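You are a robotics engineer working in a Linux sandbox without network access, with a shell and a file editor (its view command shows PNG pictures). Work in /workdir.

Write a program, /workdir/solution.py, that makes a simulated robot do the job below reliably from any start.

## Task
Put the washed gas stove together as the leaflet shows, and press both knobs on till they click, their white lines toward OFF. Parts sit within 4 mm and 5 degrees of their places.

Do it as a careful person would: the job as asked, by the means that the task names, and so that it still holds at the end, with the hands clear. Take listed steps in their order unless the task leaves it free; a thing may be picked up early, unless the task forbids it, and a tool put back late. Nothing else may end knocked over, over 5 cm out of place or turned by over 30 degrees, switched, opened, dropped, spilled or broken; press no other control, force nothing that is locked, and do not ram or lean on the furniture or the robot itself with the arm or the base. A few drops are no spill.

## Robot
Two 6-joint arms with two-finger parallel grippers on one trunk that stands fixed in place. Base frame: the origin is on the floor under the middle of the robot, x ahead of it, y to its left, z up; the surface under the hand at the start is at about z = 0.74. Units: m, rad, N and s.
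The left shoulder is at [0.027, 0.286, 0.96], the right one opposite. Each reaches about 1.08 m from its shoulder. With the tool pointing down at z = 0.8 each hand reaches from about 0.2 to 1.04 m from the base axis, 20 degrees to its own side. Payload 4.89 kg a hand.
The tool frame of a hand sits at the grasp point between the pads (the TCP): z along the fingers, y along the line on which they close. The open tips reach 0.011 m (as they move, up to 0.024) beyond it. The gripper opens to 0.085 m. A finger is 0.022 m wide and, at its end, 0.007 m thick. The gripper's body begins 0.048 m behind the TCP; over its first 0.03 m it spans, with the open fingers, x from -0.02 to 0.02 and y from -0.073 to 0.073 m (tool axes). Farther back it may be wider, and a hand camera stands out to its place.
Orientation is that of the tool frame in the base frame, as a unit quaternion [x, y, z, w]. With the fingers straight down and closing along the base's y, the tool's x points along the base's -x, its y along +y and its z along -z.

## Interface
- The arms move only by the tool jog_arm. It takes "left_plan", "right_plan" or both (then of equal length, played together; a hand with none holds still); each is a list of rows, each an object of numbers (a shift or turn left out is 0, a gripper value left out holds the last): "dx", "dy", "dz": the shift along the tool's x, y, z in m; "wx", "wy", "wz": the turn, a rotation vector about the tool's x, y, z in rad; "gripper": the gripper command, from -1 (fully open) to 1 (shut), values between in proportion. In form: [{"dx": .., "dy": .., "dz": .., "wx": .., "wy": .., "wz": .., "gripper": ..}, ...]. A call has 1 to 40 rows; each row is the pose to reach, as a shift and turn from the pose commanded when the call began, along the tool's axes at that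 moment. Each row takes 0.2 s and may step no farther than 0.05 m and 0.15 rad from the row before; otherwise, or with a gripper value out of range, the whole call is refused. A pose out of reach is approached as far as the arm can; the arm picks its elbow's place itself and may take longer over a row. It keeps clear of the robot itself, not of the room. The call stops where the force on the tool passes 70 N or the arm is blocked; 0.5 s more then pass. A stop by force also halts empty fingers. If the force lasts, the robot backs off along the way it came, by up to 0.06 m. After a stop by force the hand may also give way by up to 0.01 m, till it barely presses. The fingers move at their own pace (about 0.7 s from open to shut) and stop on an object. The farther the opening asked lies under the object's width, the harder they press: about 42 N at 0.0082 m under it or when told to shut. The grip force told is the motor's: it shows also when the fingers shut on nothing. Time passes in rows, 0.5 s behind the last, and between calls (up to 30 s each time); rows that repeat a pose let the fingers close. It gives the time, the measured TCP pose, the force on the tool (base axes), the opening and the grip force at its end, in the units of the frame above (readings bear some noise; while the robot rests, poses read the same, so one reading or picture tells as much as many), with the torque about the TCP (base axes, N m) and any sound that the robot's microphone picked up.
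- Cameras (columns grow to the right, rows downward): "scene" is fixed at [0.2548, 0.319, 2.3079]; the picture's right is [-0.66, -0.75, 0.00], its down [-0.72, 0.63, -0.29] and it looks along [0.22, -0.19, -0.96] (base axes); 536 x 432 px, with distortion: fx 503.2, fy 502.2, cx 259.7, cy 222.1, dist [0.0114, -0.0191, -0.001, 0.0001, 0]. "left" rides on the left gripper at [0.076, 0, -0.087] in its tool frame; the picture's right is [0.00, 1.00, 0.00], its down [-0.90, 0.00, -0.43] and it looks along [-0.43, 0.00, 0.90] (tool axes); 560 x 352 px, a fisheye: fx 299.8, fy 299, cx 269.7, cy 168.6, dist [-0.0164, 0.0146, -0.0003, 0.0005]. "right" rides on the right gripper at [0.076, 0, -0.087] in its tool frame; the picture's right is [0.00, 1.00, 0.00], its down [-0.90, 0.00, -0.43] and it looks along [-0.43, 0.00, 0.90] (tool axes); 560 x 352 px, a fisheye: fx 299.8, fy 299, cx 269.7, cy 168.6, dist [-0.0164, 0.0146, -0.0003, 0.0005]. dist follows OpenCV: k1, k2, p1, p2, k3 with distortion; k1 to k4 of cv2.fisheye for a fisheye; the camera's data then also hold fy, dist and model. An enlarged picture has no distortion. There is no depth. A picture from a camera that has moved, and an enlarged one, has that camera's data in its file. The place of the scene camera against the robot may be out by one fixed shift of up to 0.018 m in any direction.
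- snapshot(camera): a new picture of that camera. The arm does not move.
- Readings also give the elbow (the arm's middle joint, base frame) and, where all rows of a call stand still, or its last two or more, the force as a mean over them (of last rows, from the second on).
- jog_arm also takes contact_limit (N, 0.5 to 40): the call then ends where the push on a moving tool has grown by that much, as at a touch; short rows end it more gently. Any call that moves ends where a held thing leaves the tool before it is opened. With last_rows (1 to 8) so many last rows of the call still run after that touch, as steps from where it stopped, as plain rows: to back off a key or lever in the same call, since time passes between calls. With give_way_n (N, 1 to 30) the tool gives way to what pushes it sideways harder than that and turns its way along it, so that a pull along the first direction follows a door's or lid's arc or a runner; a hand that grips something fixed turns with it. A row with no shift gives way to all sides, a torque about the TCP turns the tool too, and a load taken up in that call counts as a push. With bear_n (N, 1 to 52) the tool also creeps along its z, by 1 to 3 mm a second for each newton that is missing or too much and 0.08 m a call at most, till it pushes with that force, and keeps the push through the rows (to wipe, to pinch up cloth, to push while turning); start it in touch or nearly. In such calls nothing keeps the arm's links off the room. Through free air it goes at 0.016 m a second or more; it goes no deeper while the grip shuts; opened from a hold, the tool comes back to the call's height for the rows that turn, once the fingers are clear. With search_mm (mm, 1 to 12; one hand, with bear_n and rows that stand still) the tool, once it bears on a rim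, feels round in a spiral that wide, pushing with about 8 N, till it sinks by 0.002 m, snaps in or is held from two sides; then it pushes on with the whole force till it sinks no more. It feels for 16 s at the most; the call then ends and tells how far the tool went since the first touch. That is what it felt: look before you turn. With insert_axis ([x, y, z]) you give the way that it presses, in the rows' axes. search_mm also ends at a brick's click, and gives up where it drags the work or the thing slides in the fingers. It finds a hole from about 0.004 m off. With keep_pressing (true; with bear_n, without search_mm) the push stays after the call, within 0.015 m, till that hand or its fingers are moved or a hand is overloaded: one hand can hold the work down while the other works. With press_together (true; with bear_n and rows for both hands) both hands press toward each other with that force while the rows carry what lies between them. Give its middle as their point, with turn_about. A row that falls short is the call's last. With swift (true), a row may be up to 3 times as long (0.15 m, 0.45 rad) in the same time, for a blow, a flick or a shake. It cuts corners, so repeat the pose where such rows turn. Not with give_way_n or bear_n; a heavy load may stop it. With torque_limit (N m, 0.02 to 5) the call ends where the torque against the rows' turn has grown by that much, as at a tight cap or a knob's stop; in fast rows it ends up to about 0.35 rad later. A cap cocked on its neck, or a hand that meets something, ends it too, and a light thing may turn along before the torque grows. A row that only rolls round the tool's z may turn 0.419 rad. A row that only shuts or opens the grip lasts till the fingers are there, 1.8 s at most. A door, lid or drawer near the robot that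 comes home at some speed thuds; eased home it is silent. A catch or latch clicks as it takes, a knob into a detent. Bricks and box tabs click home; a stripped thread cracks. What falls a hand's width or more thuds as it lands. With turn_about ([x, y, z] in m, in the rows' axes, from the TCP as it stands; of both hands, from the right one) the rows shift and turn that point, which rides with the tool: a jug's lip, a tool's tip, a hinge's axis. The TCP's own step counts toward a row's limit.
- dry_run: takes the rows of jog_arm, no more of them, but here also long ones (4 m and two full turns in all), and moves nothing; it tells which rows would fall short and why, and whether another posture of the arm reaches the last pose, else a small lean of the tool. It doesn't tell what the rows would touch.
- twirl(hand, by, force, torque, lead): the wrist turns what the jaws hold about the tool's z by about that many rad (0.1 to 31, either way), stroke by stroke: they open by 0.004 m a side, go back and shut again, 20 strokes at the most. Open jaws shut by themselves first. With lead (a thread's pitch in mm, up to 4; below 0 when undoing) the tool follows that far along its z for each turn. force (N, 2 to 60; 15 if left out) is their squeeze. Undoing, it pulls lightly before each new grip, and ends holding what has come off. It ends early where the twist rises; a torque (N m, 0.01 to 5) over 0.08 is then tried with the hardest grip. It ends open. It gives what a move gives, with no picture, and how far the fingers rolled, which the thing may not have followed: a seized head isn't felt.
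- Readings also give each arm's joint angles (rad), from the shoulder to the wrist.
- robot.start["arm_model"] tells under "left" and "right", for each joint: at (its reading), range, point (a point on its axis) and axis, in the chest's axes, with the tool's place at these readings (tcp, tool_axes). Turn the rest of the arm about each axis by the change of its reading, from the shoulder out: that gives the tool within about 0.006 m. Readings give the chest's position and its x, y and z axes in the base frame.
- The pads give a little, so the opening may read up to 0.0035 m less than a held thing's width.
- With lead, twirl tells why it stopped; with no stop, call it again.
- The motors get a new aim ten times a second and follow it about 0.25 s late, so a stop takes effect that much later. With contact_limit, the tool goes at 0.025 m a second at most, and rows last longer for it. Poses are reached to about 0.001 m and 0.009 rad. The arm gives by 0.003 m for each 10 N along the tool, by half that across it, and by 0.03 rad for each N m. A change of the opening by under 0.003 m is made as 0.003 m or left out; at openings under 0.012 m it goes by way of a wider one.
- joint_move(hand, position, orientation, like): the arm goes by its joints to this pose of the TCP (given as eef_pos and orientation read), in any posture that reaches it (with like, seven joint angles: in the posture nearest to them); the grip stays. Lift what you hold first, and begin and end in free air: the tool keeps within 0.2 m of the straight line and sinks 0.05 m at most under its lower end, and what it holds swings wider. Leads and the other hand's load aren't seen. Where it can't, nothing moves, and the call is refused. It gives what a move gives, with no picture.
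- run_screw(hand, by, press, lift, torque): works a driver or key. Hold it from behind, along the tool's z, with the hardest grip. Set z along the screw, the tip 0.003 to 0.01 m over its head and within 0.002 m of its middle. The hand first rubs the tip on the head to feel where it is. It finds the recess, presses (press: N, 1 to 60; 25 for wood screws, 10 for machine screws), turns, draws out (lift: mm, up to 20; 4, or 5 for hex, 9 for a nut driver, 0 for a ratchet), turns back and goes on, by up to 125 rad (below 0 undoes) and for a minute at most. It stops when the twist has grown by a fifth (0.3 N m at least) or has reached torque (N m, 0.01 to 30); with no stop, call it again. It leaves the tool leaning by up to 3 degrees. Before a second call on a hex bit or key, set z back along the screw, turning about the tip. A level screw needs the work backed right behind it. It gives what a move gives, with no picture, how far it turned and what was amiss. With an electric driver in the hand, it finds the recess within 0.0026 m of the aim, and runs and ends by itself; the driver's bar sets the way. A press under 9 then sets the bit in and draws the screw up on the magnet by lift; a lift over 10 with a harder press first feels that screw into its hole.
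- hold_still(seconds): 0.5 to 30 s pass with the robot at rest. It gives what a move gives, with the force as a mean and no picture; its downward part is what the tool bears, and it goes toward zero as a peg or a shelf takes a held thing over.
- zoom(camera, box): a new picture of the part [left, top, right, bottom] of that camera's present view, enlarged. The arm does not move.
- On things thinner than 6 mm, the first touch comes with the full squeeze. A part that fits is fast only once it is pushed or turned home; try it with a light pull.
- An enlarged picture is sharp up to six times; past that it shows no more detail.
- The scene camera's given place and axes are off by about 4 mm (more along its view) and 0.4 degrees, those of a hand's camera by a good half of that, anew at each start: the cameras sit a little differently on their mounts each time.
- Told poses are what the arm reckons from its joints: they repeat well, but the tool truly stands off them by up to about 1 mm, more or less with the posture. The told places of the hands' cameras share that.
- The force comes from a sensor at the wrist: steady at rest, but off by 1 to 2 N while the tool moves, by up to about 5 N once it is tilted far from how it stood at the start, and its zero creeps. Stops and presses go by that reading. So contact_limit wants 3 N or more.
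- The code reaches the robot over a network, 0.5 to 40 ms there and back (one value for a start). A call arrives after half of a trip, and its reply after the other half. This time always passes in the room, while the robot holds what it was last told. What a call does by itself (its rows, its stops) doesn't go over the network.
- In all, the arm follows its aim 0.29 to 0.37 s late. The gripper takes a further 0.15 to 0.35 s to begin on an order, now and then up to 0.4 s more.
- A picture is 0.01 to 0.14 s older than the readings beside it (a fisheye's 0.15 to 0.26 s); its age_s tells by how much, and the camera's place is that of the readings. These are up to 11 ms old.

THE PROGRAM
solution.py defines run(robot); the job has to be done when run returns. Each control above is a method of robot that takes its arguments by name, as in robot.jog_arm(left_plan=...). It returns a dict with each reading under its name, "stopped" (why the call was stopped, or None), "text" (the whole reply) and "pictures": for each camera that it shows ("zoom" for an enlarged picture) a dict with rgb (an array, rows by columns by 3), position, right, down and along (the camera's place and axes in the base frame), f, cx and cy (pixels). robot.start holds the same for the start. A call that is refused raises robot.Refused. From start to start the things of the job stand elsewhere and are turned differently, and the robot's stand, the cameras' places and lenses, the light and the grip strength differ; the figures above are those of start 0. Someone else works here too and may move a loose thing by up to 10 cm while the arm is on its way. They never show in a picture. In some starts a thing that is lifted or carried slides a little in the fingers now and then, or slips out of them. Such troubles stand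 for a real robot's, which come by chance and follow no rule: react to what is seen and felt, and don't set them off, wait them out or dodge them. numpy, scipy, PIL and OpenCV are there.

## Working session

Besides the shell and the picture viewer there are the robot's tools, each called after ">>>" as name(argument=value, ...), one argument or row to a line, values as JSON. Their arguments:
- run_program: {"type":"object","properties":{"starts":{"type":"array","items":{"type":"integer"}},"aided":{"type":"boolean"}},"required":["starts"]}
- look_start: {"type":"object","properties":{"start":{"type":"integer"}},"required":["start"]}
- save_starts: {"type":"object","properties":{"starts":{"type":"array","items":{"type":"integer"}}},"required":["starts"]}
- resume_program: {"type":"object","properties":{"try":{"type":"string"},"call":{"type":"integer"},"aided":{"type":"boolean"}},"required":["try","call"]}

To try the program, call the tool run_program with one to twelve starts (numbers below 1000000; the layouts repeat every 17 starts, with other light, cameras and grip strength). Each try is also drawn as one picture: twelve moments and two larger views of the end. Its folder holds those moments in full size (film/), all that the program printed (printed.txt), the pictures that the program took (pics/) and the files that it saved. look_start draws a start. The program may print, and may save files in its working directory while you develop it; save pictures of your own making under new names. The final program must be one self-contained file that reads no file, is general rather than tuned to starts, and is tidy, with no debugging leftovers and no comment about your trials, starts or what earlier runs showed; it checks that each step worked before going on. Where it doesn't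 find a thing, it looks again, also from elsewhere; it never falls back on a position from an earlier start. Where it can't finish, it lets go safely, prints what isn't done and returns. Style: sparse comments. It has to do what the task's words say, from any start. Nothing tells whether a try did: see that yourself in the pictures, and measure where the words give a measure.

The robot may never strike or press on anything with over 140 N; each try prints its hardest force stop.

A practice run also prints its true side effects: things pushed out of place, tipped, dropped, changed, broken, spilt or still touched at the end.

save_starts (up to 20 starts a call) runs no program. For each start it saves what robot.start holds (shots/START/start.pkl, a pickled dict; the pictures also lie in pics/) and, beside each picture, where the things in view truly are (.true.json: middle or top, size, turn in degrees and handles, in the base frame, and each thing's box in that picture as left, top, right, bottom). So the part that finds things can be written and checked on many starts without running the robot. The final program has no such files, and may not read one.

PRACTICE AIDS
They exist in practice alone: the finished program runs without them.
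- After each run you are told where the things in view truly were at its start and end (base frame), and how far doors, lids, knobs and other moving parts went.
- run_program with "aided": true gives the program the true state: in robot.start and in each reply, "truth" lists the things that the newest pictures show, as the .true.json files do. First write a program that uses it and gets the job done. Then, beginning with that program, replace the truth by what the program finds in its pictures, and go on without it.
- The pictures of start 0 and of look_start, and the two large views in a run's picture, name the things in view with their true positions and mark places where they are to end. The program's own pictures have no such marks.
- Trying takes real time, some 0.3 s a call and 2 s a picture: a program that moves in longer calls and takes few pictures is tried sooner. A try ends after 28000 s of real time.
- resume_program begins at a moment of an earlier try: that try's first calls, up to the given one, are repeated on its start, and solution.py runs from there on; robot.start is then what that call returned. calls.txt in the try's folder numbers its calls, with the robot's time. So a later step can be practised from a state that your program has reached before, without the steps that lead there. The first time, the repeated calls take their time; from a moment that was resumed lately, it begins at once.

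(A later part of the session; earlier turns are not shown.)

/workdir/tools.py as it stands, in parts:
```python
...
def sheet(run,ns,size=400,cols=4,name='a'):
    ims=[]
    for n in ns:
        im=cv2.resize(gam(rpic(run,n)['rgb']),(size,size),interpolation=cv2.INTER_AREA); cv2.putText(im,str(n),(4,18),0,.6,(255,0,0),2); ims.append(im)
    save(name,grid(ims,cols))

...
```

>>> run_program(
  starts=[1020,1021,1022,1023,1024,1025],
)

```text
start 1020: the program ran to its end; ended at 683 s after 350 calls; force stops 0; side effects: none; picture: runs/035_start1020/film.png
truly, at the start (base frame, m): gas stove middle [0.667, 0.026, 0.783], turned -87.0 degrees; large drip pan middle [0.592, 0.352, 0.748], turned -90.0 degrees; large burner base middle [0.541, 0.496, 0.753], turned -100.0 degrees; large flame ring middle [0.761, 0.599, 0.749], turned -50.0 degrees; large burner cap middle [0.989, 0.478, 0.748], turned 75.0 degrees; large pan support middle [0.788, 0.369, 0.771], turned -101.0 degrees; small drip pan middle [0.605, -0.349, 0.748], turned -163.0 degrees; small burner base middle [0.631, -0.543, 0.753], turned 177.0 degrees; small flame ring middle [0.769, -0.471, 0.749], turned 113.0 degrees; small burner cap middle [0.502, -0.481, 0.748], turned -47.0 degrees; small pan support middle [0.8, -0.358, 0.771], turned -92.0 degrees; stove knob middle [0.887, 0.617, 0.754], turned -29.0 degrees; stove knob middle [0.943, -0.348, 0.754], turned 105.0 degrees
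truly, at the end (base frame, m): gas stove middle [0.667, 0.026, 0.783], turned -87.0 degrees; large drip pan middle [0.681, 0.145, 0.816], turned -100.0 degrees; large burner base middle [0.68, 0.144, 0.825], turned -143.0 degrees; large flame ring middle [0.68, 0.144, 0.84], turned -92.0 degrees; large burner cap middle [0.68, 0.144, 0.85], turned 46.0 degrees; large pan support middle [0.68, 0.146, 0.84], turned -177.0 degrees; small drip pan middle [0.691, -0.091, 0.816], turned -145.0 degrees; small burner base middle [0.691, -0.09, 0.825], turned -146.0 degrees; small flame ring middle [0.692, -0.091, 0.84], turned 148.0 degrees; small burner cap middle [0.692, -0.091, 0.85], turned 3.0 degrees; small pan support middle [0.691, -0.09, 0.84], turned 3.0 degrees; stove knob middle [0.555, 0.073, 0.825], turned -87.0 degrees; stove knob middle [0.56, -0.031, 0.825], turned -88.0 degrees
The stove is put together.

start 1021: the program ran to its end; ended at 602 s after 325 calls; force stops 0; side effects: none; picture: runs/035_start1021/film.png
truly, at the start (base frame, m): gas stove middle [0.734, -0.068, 0.783], turned -176.0 degrees; large drip pan middle [0.589, 0.332, 0.748], turned -110.0 degrees; large burner base middle [0.562, 0.523, 0.753], turned 177.0 degrees; large flame ring middle [0.755, 0.341, 0.749], turned 149.0 degrees; large burner cap middle [0.838, 0.453, 0.748], turned 149.0 degrees; large pan support middle [0.895, 0.319, 0.771], turned -89.0 degrees; small drip pan middle [0.563, -0.34, 0.748], turned 82.0 degrees; small burner base middle [0.766, -0.395, 0.753], turned 117.0 degrees; small flame ring middle [0.548, -0.602, 0.749], turned 66.0 degrees; small burner cap middle [0.67, -0.272, 0.748], turned -10.0 degrees; small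 pan support middle [0.926, -0.365, 0.771], turned 103.0 degrees; stove knob middle [0.796, 0.553, 0.754], turned -22.0 degrees; stove knob middle [0.844, -0.559, 0.754], turned 45.0 degrees
truly, at the end (base frame, m): gas stove middle [0.734, -0.068, 0.783], turned -176.0 degrees; large drip pan middle [0.854, -0.079, 0.816], turned -120.0 degrees; large burner base middle [0.853, -0.078, 0.825], turned 121.0 degrees; large flame ring middle [0.854, -0.079, 0.84], turned 122.0 degrees; large burner cap middle [0.854, -0.079, 0.85], turned 140.0 degrees; large pan support middle [0.855, -0.079, 0.84], turned -177.0 degrees; small drip pan middle [0.617, -0.094, 0.816], turned 101.0 degrees; small burner base middle [0.617, -0.094, 0.825], turned 151.0 degrees; small flame ring middle [0.618, -0.094, 0.84], turned 120.0 degrees; small burner cap middle [0.619, -0.093, 0.85], turned -37.0 degrees; small pan support middle [0.617, -0.094, 0.84], turned -177.0 degrees; stove knob middle [0.778, 0.045, 0.825], turned -176.0 degrees; stove knob middle [0.675, 0.038, 0.825], turned -177.0 degrees
The stove is put together.

start 1022: the program ran to its end; ended at 639 s after 337 calls; force stops 0; side effects: none; picture: runs/035_start1022/film.png
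truly, at the start (base frame, m): gas stove middle [0.578, 0.122, 0.783], turned -92.0 degrees; large drip pan middle [0.535, 0.469, 0.748], turned -88.0 degrees; large burner base middle [0.435, 0.64, 0.753], turned -93.0 degrees; large flame ring middle [0.751, 0.636, 0.749], turned -149.0 degrees; large burner cap middle [0.556, 0.714, 0.748], turned -117.0 degrees; large pan support middle [0.708, 0.458, 0.771], turned -86.0 degrees; small drip pan middle [0.634, -0.266, 0.748], turned -66.0 degrees; small burner base middle [0.43, -0.494, 0.753], turned 26.0 degrees; small flame ring middle [0.749, -0.303, 0.749], turned -100.0 degrees; small burner cap middle [0.844, -0.351, 0.748], turned -99.0 degrees; small pan support middle [0.851, -0.177, 0.771], turned -75.0 degrees; stove knob middle [0.529, 0.637, 0.754], turned 57.0 degrees; stove knob middle [0.692, -0.459, 0.754], turned 120.0 degrees; leaflet middle [0.954, 0.185, 0.873], turned -96.0 degrees
truly, at the end (base frame, m): gas stove middle [0.578, 0.122, 0.783], turned -92.0 degrees; large drip pan middle [0.6, 0.24, 0.816], turned -106.0 degrees; large burner base middle [0.6, 0.239, 0.825], turned -138.0 degrees; large flame ring middle [0.6, 0.239, 0.84], turned 179.0 degrees; large burner cap middle [0.6, 0.239, 0.85], turned -171.0 degrees; large pan support middle [0.6, 0.24, 0.84], turned 179.0 degrees; small drip pan middle [0.593, 0.004, 0.816], turned -38.0 degrees; small burner base middle [0.593, 0.003, 0.825], turned 84.0 degrees; small flame ring middle [0.593, 0.003, 0.84], turned -72.0 degrees; small burner cap middle [0.594, 0.003, 0.85], turned -72.0 degrees; small pan support middle [0.594, 0.004, 0.84], turned -2.0 degrees; stove knob middle [0.47, 0.177, 0.825], turned -92.0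 degrees; stove knob middle [0.467, 0.074, 0.825], turned -92.0 degrees
The stove is put together.

start 1023: the program ran to its end; ended at 659 s after 333 calls; force stops 0; side effects: none; picture: runs/035_start1023/film.png
truly, at the start (base frame, m): gas stove middle [0.729, 0.095, 0.783], turned -86.0 degrees; large drip pan middle [0.692, 0.554, 0.748], turned -170.0 degrees; large burner base middle [0.54, 0.544, 0.753], turned 36.0 degrees; large flame ring middle [0.624, 0.706, 0.749], turned -6.0 degrees; large burner cap middle [0.793, 0.736, 0.748], turned -117.0 degrees; large pan support middle [0.891, 0.493, 0.771], turned -100.0 degrees; small drip pan middle [0.538, -0.251, 0.748], turned -87.0 degrees; small burner base middle [0.489, -0.416, 0.753], turned 47.0 degrees; small flame ring middle [0.722, -0.295, 0.749], turned 124.0 degrees; small burner cap middle [0.683, -0.217, 0.748], turned 62.0 degrees; small pan support middle [0.867, -0.354, 0.771], turned 179.0 degrees; stove knob middle [0.919, 0.644, 0.754], turned 45.0 degrees; stove knob middle [0.857, -0.223, 0.754], turned -101.0 degrees
truly, at the end (base frame, m): gas stove middle [0.729, 0.095, 0.783], turned -86.0 degrees; large drip pan middle [0.74, 0.214, 0.816], turned 164.0 degrees; large burner base middle [0.741, 0.214, 0.825], turned -5.0 degrees; large flame ring middle [0.742, 0.214, 0.84], turned -62.0 degrees; large burner cap middle [0.743, 0.214, 0.85], turned -158.0 degrees; large pan support middle [0.74, 0.214, 0.84], turned -177.0 degrees; small drip pan middle [0.756, -0.021, 0.816], turned -69.0 degrees; small burner base middle [0.755, -0.022, 0.825], turned 83.0 degrees; small flame ring middle [0.755, -0.022, 0.84], turned 142.0 degrees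; small burner cap middle [0.756, -0.022, 0.85], turned 34.0 degrees; small pan support middle [0.756, -0.02, 0.84], turned -87.0 degrees; stove knob middle [0.617, 0.14, 0.825], turned -87.0 degrees; stove knob middle [0.624, 0.036, 0.825], turned -87.0 degrees
The stove is put together.

start 1024: the program ran to its end; ended at 613 s after 323 calls; force stops 0; side effects: none; picture: runs/035_start1024/film.png
truly, at the start (base frame, m): gas stove middle [0.642, 0.01, 0.783], turned -90.0 degrees; large drip pan middle [0.582, 0.343, 0.748], turned 90.0 degrees; large burner base middle [0.492, 0.49, 0.753], turned -172.0 degrees; large flame ring middle [0.608, 0.576, 0.749], turned 93.0 degrees; large burner cap middle [0.854, 0.507, 0.748], turned 92.0 degrees; large pan support middle [0.754, 0.374, 0.771], turned 97.0 degrees; small drip pan middle [0.545, -0.326, 0.748], turned -52.0 degrees; small burner base middle [0.469, -0.513, 0.753], turned -177.0 degrees; small flame ring middle [0.681, -0.539, 0.749], turned 108.0 degrees; small burner cap middle [0.732, -0.282, 0.748], turned -154.0 degrees; small pan support middle [0.893, -0.34, 0.771], turned 176.0 degrees; stove knob middle [0.832, 0.188, 0.754], turned -166.0 degrees; stove knob middle [0.594, -0.535, 0.754], turned -68.0 degrees
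truly, at the end (base frame, m): gas stove middle [0.642, 0.01, 0.783], turned -90.0 degrees; large drip pan middle [0.66, 0.128, 0.816], turned 78.0 degrees; large burner base middle [0.66, 0.128, 0.825], turned 143.0 degrees; large flame ring middle [0.659, 0.128, 0.84], turned 48.0 degrees; large burner cap middle [0.66, 0.128, 0.85], turned 62.0 degrees; large pan support middle [0.66, 0.128, 0.84], turned 0.0 degrees; small drip pan middle [0.66, -0.109, 0.816], turned -37.0 degrees; small burner base middle [0.66, -0.109, 0.825], turned -137.0 degrees; small flame ring middle [0.661, -0.109, 0.84], turned 152.0 degrees; small burner cap middle [0.661, -0.109, 0.85], turned 161.0 degrees; small pan support middle [0.661, -0.109, 0.84], turned -180.0 degrees; stove knob middle [0.532, 0.062, 0.825], turned -90.0 degrees; stove knob middle [0.532, -0.042, 0.825], turned -90.0 degrees
The stove is put together.

start 1025: the program ran to its end; ended at 697 s after 353 calls; force stops 0; side effects: none; picture: runs/035_start1025/film.png
truly, at the start (base frame, m): gas stove middle [0.773, 0.071, 0.783], turned 6.0 degrees; large drip pan middle [0.675, 0.422, 0.748], turned -101.0 degrees; large burner base middle [0.738, 0.679, 0.753], turned 71.0 degrees; large flame ring middle [0.85, 0.544, 0.749], turned -2.0 degrees; large burner cap middle [0.596, 0.549, 0.748], turned 96.0 degrees; large pan support middle [0.854, 0.394, 0.771], turned -90.0 degrees; small drip pan middle [0.68, -0.293, 0.748], turned -47.0 degrees; small burner base middle [0.553, -0.362, 0.753], turned 97.0 degrees; small flame ring middle [0.902, -0.495, 0.749], turned -9.0 degrees; small burner cap middle [0.9, -0.152, 0.748], turned 54.0 degrees; small pan support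 middle [0.939, -0.329, 0.771], turned 27.0 degrees; stove knob middle [0.693, 0.589, 0.754], turned 57.0 degrees; stove knob middle [0.579, -0.551, 0.754], turned 10.0 degrees
truly, at the end (base frame, m): gas stove middle [0.773, 0.071, 0.783], turned 6.0 degrees; large drip pan middle [0.654, 0.076, 0.816], turned -138.0 degrees; large burner base middle [0.655, 0.077, 0.825], turned 18.0 degrees; large flame ring middle [0.654, 0.077, 0.84], turned -40.0 degrees; large burner cap middle [0.654, 0.077, 0.85], turned 42.0 degrees; large pan support middle [0.654, 0.075, 0.84], turned -174.0 degrees; small drip pan middle [0.89, 0.102, 0.816], turned -86.0 degrees; small burner base middle [0.889, 0.101, 0.825], turned 132.0 degrees; small flame ring middle [0.889, 0.101, 0.84], turned 28.0 degrees; small burner cap middle [0.89, 0.1, 0.85], turned 58.0 degrees; small pan support middle [0.89, 0.102, 0.84], turned 97.0 degrees; stove knob middle [0.733, -0.043, 0.825], turned 6.0 degrees; stove knob middle [0.836, -0.033, 0.825], turned 7.0 degrees
The stove is put together.
```

View /workdir/runs/035_start1020/film.png

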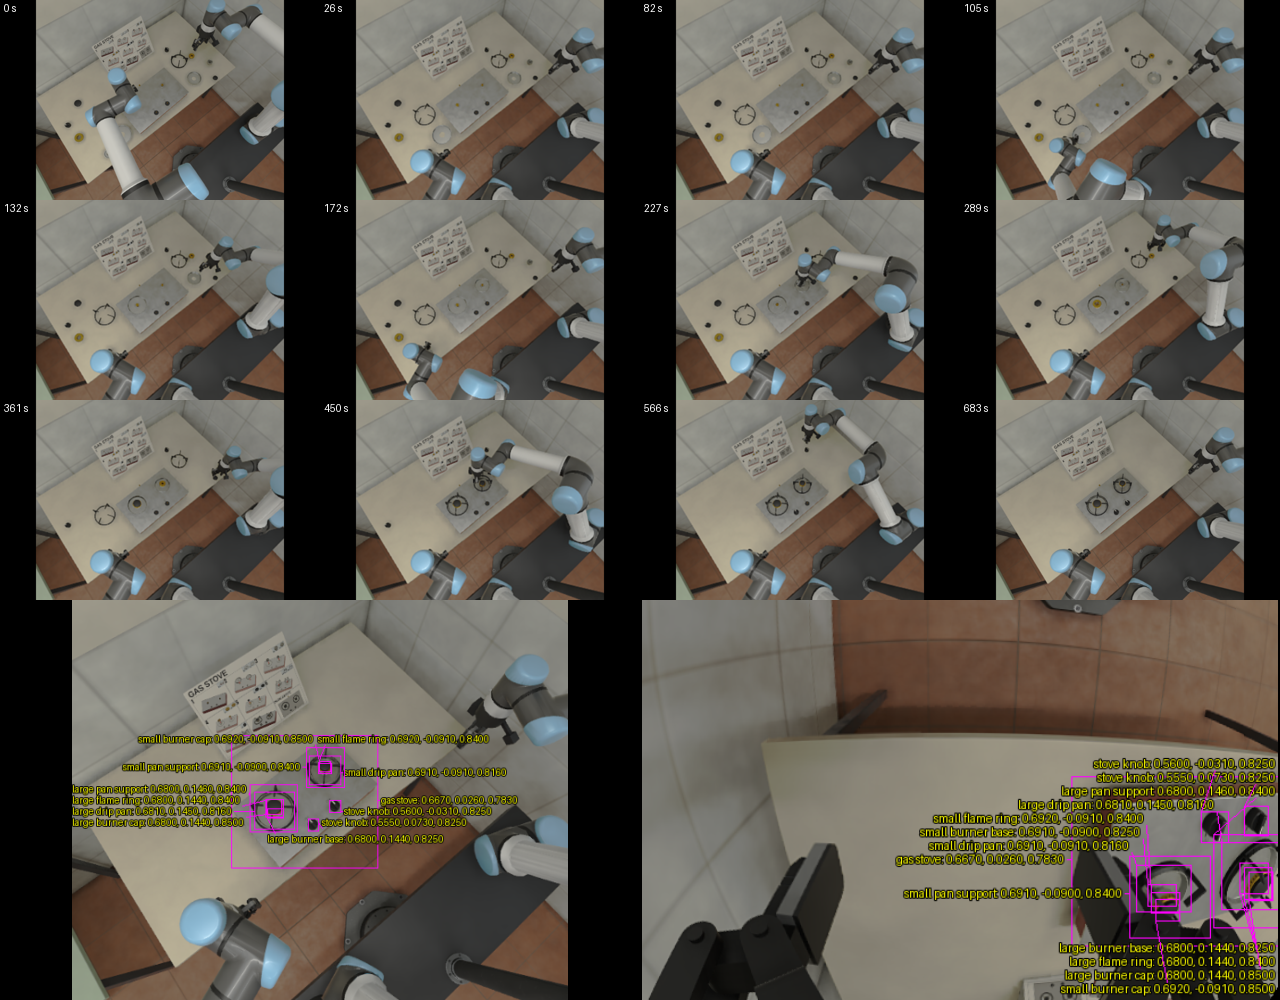

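>>> run_program(
  starts=[1026,1027,1028,1029,1030,1031],
)

```text
start 1026: the program ran to its end; ended at 928 s after 427 calls; force stops 0; side effects: none; picture: runs/036_start1026/film.png
truly, at the start (base frame, m): gas stove middle [0.695, -0.091, 0.783], turned -88.0 degrees; large drip pan middle [0.664, 0.251, 0.748], turned -91.0 degrees; large burner base middle [0.567, 0.435, 0.753], turned 107.0 degrees; large flame ring middle [0.834, 0.526, 0.749], turned 128.0 degrees; large burner cap middle [0.877, 0.431, 0.748], turned -114.0 degrees; large pan support middle [0.872, 0.256, 0.771], turned -82.0 degrees; small drip pan middle [0.665, -0.441, 0.748], turned 60.0 degrees; small burner base middle [0.584, -0.57, 0.753], turned 141.0 degrees; small flame ring middle [0.678, -0.62, 0.749], turned 32.0 degrees; small burner cap middle [0.861, -0.697, 0.748], turned -179.0 degrees; small pan support middle [0.823, -0.467, 0.771], turned -179.0 degrees; stove knob middle [0.669, 0.389, 0.754], turned 146.0 degrees; stove knob middle [0.911, -0.279, 0.754], turned -26.0 degrees
truly, at the end (base frame, m): gas stove middle [0.695, -0.091, 0.783], turned -88.0 degrees; large drip pan middle [0.709, 0.028, 0.816], turned -115.0 degrees; large burner base middle [0.709, 0.027, 0.825], turned 64.0 degrees; large flame ring middle [0.709, 0.027, 0.84], turned 85.0 degrees; large burner cap middle [0.708, 0.026, 0.85], turned -156.0 degrees; large pan support middle [0.71, 0.027, 0.84], turned -88.0 degrees; small drip pan middle [0.718, -0.208, 0.816], turned 92.0 degrees; small burner base middle [0.717, -0.208, 0.825], turned -31.0 degrees; small flame ring middle [0.718, -0.207, 0.84], turned 83.0 degrees; small burner cap middle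 [0.718, -0.207, 0.85], turned -146.0 degrees; small pan support middle [0.718, -0.207, 0.84], turned -88.0 degrees; stove knob middle [0.583, -0.042, 0.825], turned -88.0 degrees; stove knob middle [0.587, -0.146, 0.825], turned -87.0 degrees
The stove is put together.

start 1027: the program ran to its end; ended at 939 s after 450 calls; force stops 0; side effects: none; picture: runs/036_start1027/film.png
truly, at the start (base frame, m): gas stove middle [0.729, 0.09, 0.783], turned 1.0 degrees; large drip pan middle [0.548, 0.354, 0.748], turned 28.0 degrees; large burner base middle [0.65, 0.553, 0.753], turned -44.0 degrees; large flame ring middle [0.859, 0.601, 0.749], turned 20.0 degrees; large burner cap middle [0.742, 0.541, 0.748], turned 73.0 degrees; large pan support middle [0.904, 0.357, 0.771], turned 81.0 degrees; small drip pan middle [0.588, -0.447, 0.748], turned -80.0 degrees; small burner base middle [0.635, -0.597, 0.753], turned 116.0 degrees; small flame ring middle [0.661, -0.28, 0.749], turned -46.0 degrees; small burner cap middle [0.752, -0.406, 0.748], turned -29.0 degrees; small pan support middle [0.887, -0.283, 0.771], turned -71.0 degrees; stove knob middle [0.71, 0.317, 0.754], turned 30.0 degrees; stove knob middle [0.961, -0.459, 0.754], turned -60.0 degrees
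truly, at the end (base frame, m): gas stove middle [0.73, 0.09, 0.783], turned 1.0 degrees; large drip pan middle [0.612, 0.107, 0.816], turned -3.0 degrees; large burner base middle [0.611, 0.107, 0.825], turned -89.0 degrees; large flame ring middle [0.612, 0.107, 0.84], turned -9.0 degrees; large burner cap middle [0.612, 0.108, 0.85], turned 43.0 degrees; large pan support middle [0.611, 0.107, 0.84], turned 1.0 degrees; small drip pan middle [0.847, 0.111, 0.816], turned -50.0 degrees; small burner base middle [0.848, 0.11, 0.825], turned -166.0 degrees; small flame ring middle [0.849, 0.11, 0.84], turned -13.0 degrees; small burner cap middle [0.849, 0.11, 0.85], turned 19.0 degrees; small pan support middle [0.847, 0.111, 0.84], turned 1.0 degrees; stove knob middle [0.679, -0.02, 0.825], turned 1.0 degrees; stove knob middle [0.783, -0.019, 0.825], turned 1.0 degrees
The stove is put together.

start 1028: the program ran to its end; ended at 917 s after 414 calls; force stops 0; side effects: none; picture: runs/036_start1028/film.png
truly, at the start (base frame, m): gas stove middle [0.645, 0.01, 0.783], turned -88.0 degrees; large drip pan middle [0.533, 0.338, 0.748], turned 172.0 degrees; large burner base middle [0.524, 0.512, 0.753], turned 175.0 degrees; large flame ring middle [0.609, 0.495, 0.749], turned -107.0 degrees; large burner cap middle [0.634, 0.617, 0.748], turned 158.0 degrees; large pan support middle [0.843, 0.369, 0.771], turned -102.0 degrees; small drip pan middle [0.575, -0.359, 0.748], turned -84.0 degrees; small burner base middle [0.512, -0.466, 0.753], turned 171.0 degrees; small flame ring middle [0.933, -0.378, 0.749], turned 26.0 degrees; small burner cap middle [0.588, -0.488, 0.748], turned -155.0 degrees; small pan support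 middle [0.735, -0.353, 0.771], turned 71.0 degrees; stove knob middle [0.912, 0.57, 0.754], turned 1.0 degrees; stove knob middle [0.801, -0.494, 0.754], turned -57.0 degrees
truly, at the end (base frame, m): gas stove middle [0.645, 0.01, 0.783], turned -88.0 degrees; large drip pan middle [0.661, 0.127, 0.816], turned 158.0 degrees; large burner base middle [0.66, 0.129, 0.825], turned 141.0 degrees; large flame ring middle [0.66, 0.129, 0.84], turned -137.0 degrees; large burner cap middle [0.66, 0.129, 0.85], turned 113.0 degrees; large pan support middle [0.66, 0.127, 0.84], turned -178.0 degrees; small drip pan middle [0.667, -0.108, 0.816], turned -67.0 degrees; small burner base middle [0.667, -0.108, 0.825], turned -148.0 degrees; small flame ring middle [0.667, -0.109, 0.84], turned 13.0 degrees; small burner cap middle [0.667, -0.109, 0.85], turned -125.0 degrees; small pan support middle [0.667, -0.108, 0.84], turned 91.0 degrees; stove knob middle [0.534, 0.059, 0.825], turned -88.0 degrees; stove knob middle [0.537, -0.045, 0.825], turned -89.0 degrees
The stove is put together.

start 1029: the program ran to its end; ended at 648 s after 332 calls; force stops 0; side effects: none; picture: runs/036_start1029/film.png
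truly, at the start (base frame, m): gas stove middle [0.642, -0.04, 0.783], turned -90.0 degrees; large drip pan middle [0.522, 0.345, 0.748], turned -91.0 degrees; large burner base middle [0.521, 0.499, 0.753], turned -170.0 degrees; large flame ring middle [0.96, 0.454, 0.749], turned -42.0 degrees; large burner cap middle [0.922, 0.285, 0.748], turned 129.0 degrees; large pan support middle [0.721, 0.305, 0.771], turned -169.0 degrees; small drip pan middle [0.504, -0.375, 0.748], turned 47.0 degrees; small burner base middle [0.482, -0.536, 0.753], turned 2.0 degrees; small flame ring middle [0.722, -0.571, 0.749], turned -90.0 degrees; small burner cap middle [0.645, -0.317, 0.748], turned 126.0 degrees; small pan support middle [0.822, -0.444, 0.771], turned 9.0 degrees; stove knob middle [0.616, 0.558, 0.754], turned -3.0 degrees; stove knob middle [0.529, -0.612, 0.754], turned -29.0 degrees
truly, at the end (base frame, m): gas stove middle [0.642, -0.04, 0.783], turned -90.0 degrees; large drip pan middle [0.66, 0.078, 0.816], turned -119.0 degrees; large burner base middle [0.66, 0.078, 0.825], turned 146.0 degrees; large flame ring middle [0.66, 0.078, 0.84], turned -72.0 degrees; large burner cap middle [0.66, 0.078, 0.85], turned 114.0 degrees; large pan support middle [0.662, 0.078, 0.84], turned -180.0 degrees; small drip pan middle [0.661, -0.159, 0.816], turned 63.0 degrees; small burner base middle [0.661, -0.158, 0.825], turned 50.0 degrees; small flame ring middle [0.662, -0.158, 0.84], turned -40.0 degrees; small burner cap middle [0.662, -0.158, 0.85], turned -143.0 degrees; small pan support middle [0.661, -0.158, 0.84], turned 90.0 degrees; stove knob middle [0.532, 0.012, 0.825], turned -90.0 degrees; stove knob middle [0.532, -0.092, 0.825],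 turned -90.0 degrees
The stove is put together.

start 1030: the program ran to its end; ended at 610 s after 326 calls; force stops 0; side effects: none; picture: runs/036_start1030/film.png
truly, at the start (base frame, m): gas stove middle [0.781, 0.009, 0.783], turned -90.0 degrees; large drip pan middle [0.622, 0.384, 0.748], turned -86.0 degrees; large burner base middle [0.641, 0.524, 0.753], turned 62.0 degrees; large flame ring middle [0.986, 0.361, 0.749], turned 135.0 degrees; large burner cap middle [0.965, 0.459, 0.748], turned 2.0 degrees; large pan support middle [0.83, 0.405, 0.771], turned -172.0 degrees; small drip pan middle [0.684, -0.336, 0.748], turned 179.0 degrees; small burner base middle [0.615, -0.449, 0.753], turned 118.0 degrees; small flame ring middle [0.884, -0.47, 0.749], turned 150.0 degrees; small burner cap middle [0.802, -0.535, 0.748], turned 33.0 degrees; small pan support middle [0.908, -0.317, 0.771], turned 85.0 degrees; stove knob middle [0.751, 0.583, 0.754], turned 3.0 degrees; stove knob middle [0.898, -0.564, 0.754], turned -47.0 degrees
truly, at the end (base frame, m): gas stove middle [0.781, 0.009, 0.783], turned -90.0 degrees; large drip pan middle [0.799, 0.127, 0.816], turned -116.0 degrees; large burner base middle [0.799, 0.127, 0.825], turned 18.0 degrees; large flame ring middle [0.799, 0.127, 0.84], turned 121.0 degrees; large burner cap middle [0.799, 0.127, 0.85], turned -27.0 degrees; large pan support middle [0.799, 0.128, 0.84], turned 90.0 degrees; small drip pan middle [0.8, -0.109, 0.816], turned -166.0 degrees; small burner base middle [0.8, -0.11, 0.825], turned 149.0 degrees; small flame ring middle [0.801, -0.11, 0.84], turned -180.0 degrees; small burner cap middle [0.801, -0.11, 0.85], turned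 64.0 degrees; small pan support middle [0.801, -0.11, 0.84], turned -179.0 degrees; stove knob middle [0.671, 0.06, 0.825], turned -90.0 degrees; stove knob middle [0.672, -0.044, 0.825], turned -89.0 degrees
The stove is put together.

start 1031: the program ran to its end; ended at 618 s after 326 calls; force stops 0; side effects: none; picture: runs/036_start1031/film.png
truly, at the start (base frame, m): gas stove middle [0.694, 0.091, 0.783], turned -91.0 degrees; large drip pan middle [0.549, 0.43, 0.748], turned -86.0 degrees; large burner base middle [0.557, 0.67, 0.753], turned 145.0 degrees; large flame ring middle [0.858, 0.648, 0.749], turned 92.0 degrees; large burner cap middle [0.963, 0.376, 0.748], turned 70.0 degrees; large pan support middle [0.768, 0.437, 0.771], turned -92.0 degrees; small drip pan middle [0.591, -0.344, 0.748], turned 11.0 degrees; small burner base middle [0.767, -0.424, 0.753], turned 94.0 degrees; small flame ring middle [0.909, -0.454, 0.749], turned -4.0 degrees; small burner cap middle [0.942, -0.183, 0.748], turned -142.0 degrees; small pan support middle [0.799, -0.296, 0.771], turned -19.0 degrees; stove knob middle [0.675, 0.575, 0.754], turned -28.0 degrees; stove knob middle [0.634, -0.203, 0.754], turned -64.0 degrees
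truly, at the end (base frame, m): gas stove middle [0.694, 0.091, 0.783], turned -91.0 degrees; large drip pan middle [0.714, 0.209, 0.816], turned -117.0 degrees; large burner base middle [0.714, 0.209, 0.825], turned 99.0 degrees; large flame ring middle [0.714, 0.208, 0.84], turned 61.0 degrees; large burner cap middle [0.714, 0.208, 0.85], turned 145.0 degrees; large pan support middle [0.715, 0.209, 0.84], turned 179.0 degrees; small drip pan middle [0.712, -0.027, 0.816], turned 40.0 degrees; small burner base middle [0.712, -0.027, 0.825], turned 123.0 degrees; small flame ring middle [0.712, -0.027, 0.84], turned 26.0 degrees; small burner cap middle [0.712, -0.027, 0.85], turned -176.0 degrees; small pan support middle [0.711, -0.027, 0.84], turned -1.0 degrees; stove knob middle [0.585, 0.144, 0.825], turned -91.0 degrees; stove knob middle [0.584, 0.04, 0.825], turned -91.0 degrees
The stove is put together.
```

>>> run_program(
  starts=[1032,1033,1034,1035,1036],
)

```text
start 1032: the program ran to its end; ended at 620 s after 323 calls; force stops 0; side effects: none; picture: runs/037_start1032/film.png
truly, at the start (base frame, m): gas stove middle [0.736, -0.036, 0.783], turned -90.0 degrees; large drip pan middle [0.568, 0.3, 0.748], turned -9.0 degrees; large burner base middle [0.546, 0.485, 0.753], turned -161.0 degrees; large flame ring middle [0.633, 0.466, 0.749], turned 6.0 degrees; large burner cap middle [0.759, 0.469, 0.748], turned -75.0 degrees; large pan support middle [0.768, 0.304, 0.771], turned 177.0 degrees; small drip pan middle [0.549, -0.349, 0.748], turned -86.0 degrees; small burner base middle [0.527, -0.527, 0.753], turned -70.0 degrees; small flame ring middle [0.703, -0.533, 0.749], turned -50.0 degrees; small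 burner cap middle [0.612, -0.661, 0.748], turned 106.0 degrees; small pan support middle [0.843, -0.463, 0.771], turned -45.0 degrees; stove knob middle [1.0, 0.324, 0.754], turned 97.0 degrees; stove knob middle [0.673, -0.433, 0.754], turned 178.0 degrees
truly, at the end (base frame, m): gas stove middle [0.736, -0.036, 0.783], turned -90.0 degrees; large drip pan middle [0.756, 0.081, 0.816], turned -24.0 degrees; large burner base middle [0.756, 0.083, 0.825], turned 153.0 degrees; large flame ring middle [0.756, 0.082, 0.84], turned -25.0 degrees; large burner cap middle [0.756, 0.083, 0.85], turned -106.0 degrees; large pan support middle [0.757, 0.081, 0.84], turned 90.0 degrees; small drip pan middle [0.755, -0.154, 0.816], turned -72.0 degrees; small burner base middle [0.754, -0.153, 0.825], turned -26.0 degrees; small flame ring middle [0.754, -0.154, 0.84], turned -21.0 degrees; small burner cap middle [0.755, -0.154, 0.85], turned 150.0 degrees; small pan support middle [0.755, -0.154, 0.84], turned -1.0 degrees; stove knob middle [0.627, 0.017, 0.825], turned -91.0 degrees; stove knob middle [0.626, -0.087, 0.825], turned -91.0 degrees
The stove is put together.

start 1033: the program ran to its end; ended at 678 s after 355 calls; force stops 0; side effects: none; picture: runs/037_start1033/film.png
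truly, at the start (base frame, m): gas stove middle [0.535, 0.067, 0.783], turned -87.0 degrees; large drip pan middle [0.565, 0.5, 0.748], turned -108.0 degrees; large burner base middle [0.427, 0.692, 0.753], turned -6.0 degrees; large flame ring middle [0.668, 0.665, 0.749], turned -71.0 degrees; large burner cap middle [0.531, 0.661, 0.748], turned 152.0 degrees; large pan support middle [0.797, 0.478, 0.771], turned 3.0 degrees; small drip pan middle [0.503, -0.43, 0.748], turned 109.0 degrees; small burner base middle [0.656, -0.465, 0.753], turned -115.0 degrees; small flame ring middle [0.483, -0.265, 0.749], turned 51.0 degrees; small burner cap middle [0.668, -0.377, 0.748], turned 158.0 degrees; small pan support middle [0.82, -0.219, 0.771], turned 0.0 degrees; stove knob middle [0.934, 0.51, 0.754], turned -99.0 degrees; stove knob middle [0.735, -0.386, 0.754], turned 106.0 degrees
truly, at the end (base frame, m): gas stove middle [0.535, 0.067, 0.783], turned -87.0 degrees; large drip pan middle [0.547, 0.187, 0.816], turned -149.0 degrees; large burner base middle [0.547, 0.186, 0.825], turned -79.0 degrees; large flame ring middle [0.547, 0.186, 0.84], turned -116.0 degrees; large burner cap middle [0.547, 0.185, 0.85], turned 94.0 degrees; large pan support middle [0.548, 0.186, 0.84], turned -87.0 degrees; small drip pan middle [0.561, -0.049, 0.816], turned 142.0 degrees; small burner base middle [0.56, -0.049, 0.825], turned -86.0 degrees; small flame ring middle [0.561, -0.049, 0.84], turned 69.0 degrees; small burner cap middle [0.561, -0.049, 0.85], turned -171.0 degrees; small pan support middle [0.561, -0.048, 0.84], turned 3.0 degrees; stove knob middle [0.423, 0.113, 0.825], turned -87.0 degrees; stove knob middle [0.429, 0.01, 0.825], turned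 -87.0 degrees
The stove is put together.

start 1034: the program ran to its end; ended at 651 s after 334 calls; force stops 0; side effects: none; picture: runs/037_start1034/film.png
truly, at the start (base frame, m): gas stove middle [0.603, 0.011, 0.783], turned -88.0 degrees; large drip pan middle [0.642, 0.37, 0.748], turned -17.0 degrees; large burner base middle [0.463, 0.474, 0.753], turned -60.0 degrees; large flame ring middle [0.431, 0.345, 0.749], turned -175.0 degrees; large burner cap middle [0.75, 0.6, 0.748], turned -116.0 degrees; large pan support middle [0.831, 0.431, 0.771], turned -85.0 degrees; small drip pan middle [0.439, -0.459, 0.748], turned 13.0 degrees; small burner base middle [0.608, -0.392, 0.753], turned -11.0 degrees; small flame ring middle [0.492, -0.587, 0.749], turned -55.0 degrees; small burner cap middle [0.5, -0.286, 0.748], turned 20.0 degrees; small pan support middle [0.791, -0.33, 0.771], turned -16.0 degrees; stove knob middle [0.675, 0.53, 0.754], turned -111.0 degrees; stove knob middle [0.71, -0.625, 0.754], turned -17.0 degrees
truly, at the end (base frame, m): gas stove middle [0.603, 0.011, 0.783], turned -88.0 degrees; large drip pan middle [0.617, 0.13, 0.816], turned -31.0 degrees; large burner base middle [0.617, 0.13, 0.825], turned -102.0 degrees; large flame ring middle [0.617, 0.13, 0.84], turned 157.0 degrees; large burner cap middle [0.617, 0.13, 0.85], turned -159.0 degrees; large pan support middle [0.618, 0.129, 0.84], turned -178.0 degrees; small drip pan middle [0.626, -0.105, 0.816], turned 61.0 degrees; small burner base middle [0.626, -0.106, 0.825], turned 9.0 degrees; small flame ring middle [0.627, -0.106, 0.84], turned 7.0 degrees; small burner cap middle [0.627, -0.106, 0.85], turned -23.0 degrees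; small pan support middle [0.627, -0.105, 0.84], turned 2.0 degrees; stove knob middle [0.491, 0.059, 0.825], turned -88.0 degrees; stove knob middle [0.495, -0.045, 0.825], turned -88.0 degrees
The stove is put together.

start 1035: the program ran to its end; ended at 841 s after 402 calls; force stops 0; side effects: none; picture: runs/037_start1035/film.png
truly, at the start (base frame, m): gas stove middle [0.679, 0.04, 0.783], turned -92.0 degrees; large drip pan middle [0.662, 0.416, 0.748], turned 177.0 degrees; large burner base middle [0.593, 0.624, 0.753], turned 120.0 degrees; large flame ring middle [0.713, 0.574, 0.749], turned 80.0 degrees; large burner cap middle [0.854, 0.593, 0.748], turned -174.0 degrees; large pan support middle [0.972, 0.342, 0.771], turned 4.0 degrees; small drip pan middle [0.595, -0.565, 0.748], turned -111.0 degrees; small burner base middle [0.629, -0.445, 0.753], turned 15.0 degrees; small flame ring middle [0.808, -0.303, 0.749], turned -15.0 degrees; small burner cap middle [0.733, -0.438, 0.748], turned -97.0 degrees; small pan support middle [0.926, -0.344, 0.771], turned 179.0 degrees; stove knob middle [0.843, 0.332, 0.754], turned -139.0 degrees; stove knob middle [0.604, -0.299, 0.754], turned -143.0 degrees
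truly, at the end (base frame, m): gas stove middle [0.679, 0.04, 0.783], turned -92.0 degrees; large drip pan middle [0.702, 0.157, 0.816], turned 157.0 degrees; large burner base middle [0.703, 0.157, 0.825], turned 73.0 degrees; large flame ring middle [0.703, 0.157, 0.84], turned 33.0 degrees; large burner cap middle [0.704, 0.157, 0.85], turned 152.0 degrees; large pan support middle [0.702, 0.157, 0.84], turned 177.0 degrees; small drip pan middle [0.695, -0.078, 0.816], turned -68.0 degrees; small burner base middle [0.693, -0.078, 0.825], turned 110.0 degrees; small flame ring middle [0.693, -0.078, 0.84], turned -2.0 degrees; small burner cap middle [0.694, -0.078, 0.85], turned -68.0 degrees; small pan support middle [0.696, -0.078, 0.84], turned -92.0 degrees; stove knob middle [0.572, 0.096, 0.825], turned -92.0 degrees; stove knob middle [0.568, -0.008, 0.825], turned -92.0 degrees
The stove is put together.

start 1036: the program ran to its end; ended at 624 s after 338 calls; force stops 0; side effects: none; picture: runs/037_start1036/film.png
truly, at the start (base frame, m): gas stove middle [0.769, 0.022, 0.783], turned 0.0 degrees; large drip pan middle [0.665, 0.398, 0.748], turned -171.0 degrees; large burner base middle [0.702, 0.623, 0.753], turned -53.0 degrees; large flame ring middle [0.976, 0.591, 0.749], turned 3.0 degrees; large burner cap middle [0.748, 0.255, 0.748], turned 76.0 degrees; large pan support middle [0.91, 0.424, 0.771], turned -120.0 degrees; small drip pan middle [0.62, -0.32, 0.748], turned 6.0 degrees; small burner base middle [0.87, -0.495, 0.753], turned 146.0 degrees; small flame ring middle [1.011, -0.189, 0.749], turned 94.0 degrees; small burner cap middle [0.776, -0.485, 0.748], turned -13.0 degrees; small pan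 support middle [0.771, -0.238, 0.771], turned -179.0 degrees; stove knob middle [0.847, 0.278, 0.754], turned 113.0 degrees; stove knob middle [0.977, -0.382, 0.754], turned 11.0 degrees
truly, at the end (base frame, m): gas stove middle [0.769, 0.022, 0.783], turned 0.0 degrees; large drip pan middle [0.652, 0.042, 0.816], turned 161.0 degrees; large burner base middle [0.652, 0.042, 0.825], turned -97.0 degrees; large flame ring middle [0.652, 0.042, 0.84], turned -27.0 degrees; large burner cap middle [0.653, 0.043, 0.85], turned 63.0 degrees; large pan support middle [0.654, 0.042, 0.84], turned 180.0 degrees; small drip pan middle [0.888, 0.04, 0.816], turned -9.0 degrees; small burner base middle [0.888, 0.04, 0.825], turned -165.0 degrees; small flame ring middle [0.889, 0.04, 0.84], turned 64.0 degrees; small burner cap middle [0.888, 0.039, 0.85], turned 33.0 degrees; small pan support middle [0.888, 0.04, 0.84], turned 0.0 degrees; stove knob middle [0.717, -0.087, 0.825], turned 0.0 degrees; stove knob middle [0.821, -0.087, 0.825], turned 0.0 degrees
The stove is put together.
```

```bash
cd /workdir; ls runs/036_start1026; ls runs/036_start1026/pics | wc -l; ls runs/036_start1026/pics | head -8; cat runs/036_start1026/printed.txt; sed -n 1,40p tools.py; cat runs/036_start1026/pics/$(ls runs/036_start1026/pics | grep json | tail -1) | head -c 600
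```

```text
calls.txt
film
film.png
pics
printed.txt
solution.py
210
000_left.json
000_left.png
000_right.json
000_right.png
000_scene.json
000_scene.png
005_zoom.json
005_zoom.png
The stove is put together.
import pickle, json, numpy as np, cv2
def start(i): return pickle.load(open(f'/workdir/shots/{i}/start.pkl','rb'))
def truth(i):
    out={}
    for c in ['scene','left','right']:
        for t in json.load(open(f'/workdir/shots/{i}/pics/000_{c}.true.json'))['things']:
            out[(t['name'],tuple(t['centre']))]=t
    return list(out.values())
def save(name,rgb,s=1):
    if s!=1: rgb=cv2.resize(rgb,None,fx=s,fy=s,interpolation=cv2.INTER_CUBIC)
    cv2.imwrite(f'/workdir/v/{name}.png',rgb[...,::-1])
def grid(ims,n):
    h=max(i.shape[0] for i in ims);w=max(i.shape[1] for i in ims)
    m=(len(ims)+n-1)//n
    G=np.zeros((m*h,n*w,3),np.uint8)
    for k,i in enumerate(ims):
        if i.ndim==2: i=np.dstack([i]*3)
        G[k//n*h:k//n*h+i.shape[0],k%n*w:k%n*w+i.shape[1]]=i
    return G
def pk(run,name): return pickle.load(open(f'/workdir/runs/{run}/{name}.pkl','rb'))
def zp(run,name):
    p=pk(run,name)['pictures']; return p[list(p)[0]]
def gam(im,g=0.6): return (255*(im/255.)**g).astype(np.uint8)
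def overlay(pic,bodies,others=(),size=None,edges=False,sp=8):
    im=gam(pic.rgb).copy()
    if edges:
        for u,v in pic.edge_at[:-1]: im[min(int(v+.5),im.shape[0]-1),min(int(u+.5),im.shape[1]-1)]=(0,255,0)
    if len(bodies):
        P,T,W=pic.contour(bodies,others,sp)
        for u,w in zip(pic.project(P),W): cv2.circle(im,(int(round(u[0]*16)),int(round(u[1]*16))),22,(255,0,0) if w>=1 else (0,80,255),-1,cv2.LINE_AA,4)
    return cv2.resize(im,(size,int(size*im.shape[0]/im.shape[1])),interpolation=cv2.INTER_AREA) if size else im
import glob as _g
def rpic(run,n):
    f=sorted(_g.glob(f'/workdir/runs/{run}/pics/*_zoom.png'))[n-1]
    d=json.load(open(f[:-4]+'.json')); d['rgb']=cv2.imread(f)[...,::-1].copy(); return d
def sheet(run,ns,size=400,cols=4,name='a'):
    ims=[]
    for n in ns:
        im=cv2.resize(gam(rpic(run,n)['rgb']),(size,size),interpolation=cv2.INTER_AREA); cv2.putText(im,str(n),(4,18),0,.6,(255,0,0),2); ims.append(im)
    save(name,grid(ims,cols))
{"position": [0.502, -0.1403, 0.973], "right": [-0.4628, 0.8865, 0.0012], "down": [0.8022, 0.4182, 0.4262], "along": [0.3773, 0.1982, -0.9046], "f": 1000.4, "cx": 568.5, "cy": 272.4, "age_s": 0.175}
```

```bash
cd /workdir; python3 - <<'EOF'
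from tools import *
import glob
for run in sorted(glob.glob('runs/03[5-7]_*')):
    run=run.split('/')[1]
    n=len(glob.glob(f'runs/{run}/pics/*_zoom.png'))
    print(run,n)
    if run[-4:] in ('1027','1028','1035','1033','1026'):
        sheet(run,range(20,n+1),size=150,cols=11,name='s'+run[-4:])
EOF
```

```text
035_start1020 86
035_start1021 79
035_start1022 84
035_start1023 84
035_start1024 81
035_start1025 84
036_start1026 102
036_start1027 107
036_start1028 101
036_start1029 86
036_start1030 79
036_start1031 79
037_start1032 79
037_start1033 84
037_start1034 84
037_start1035 97
037_start1036 81
```

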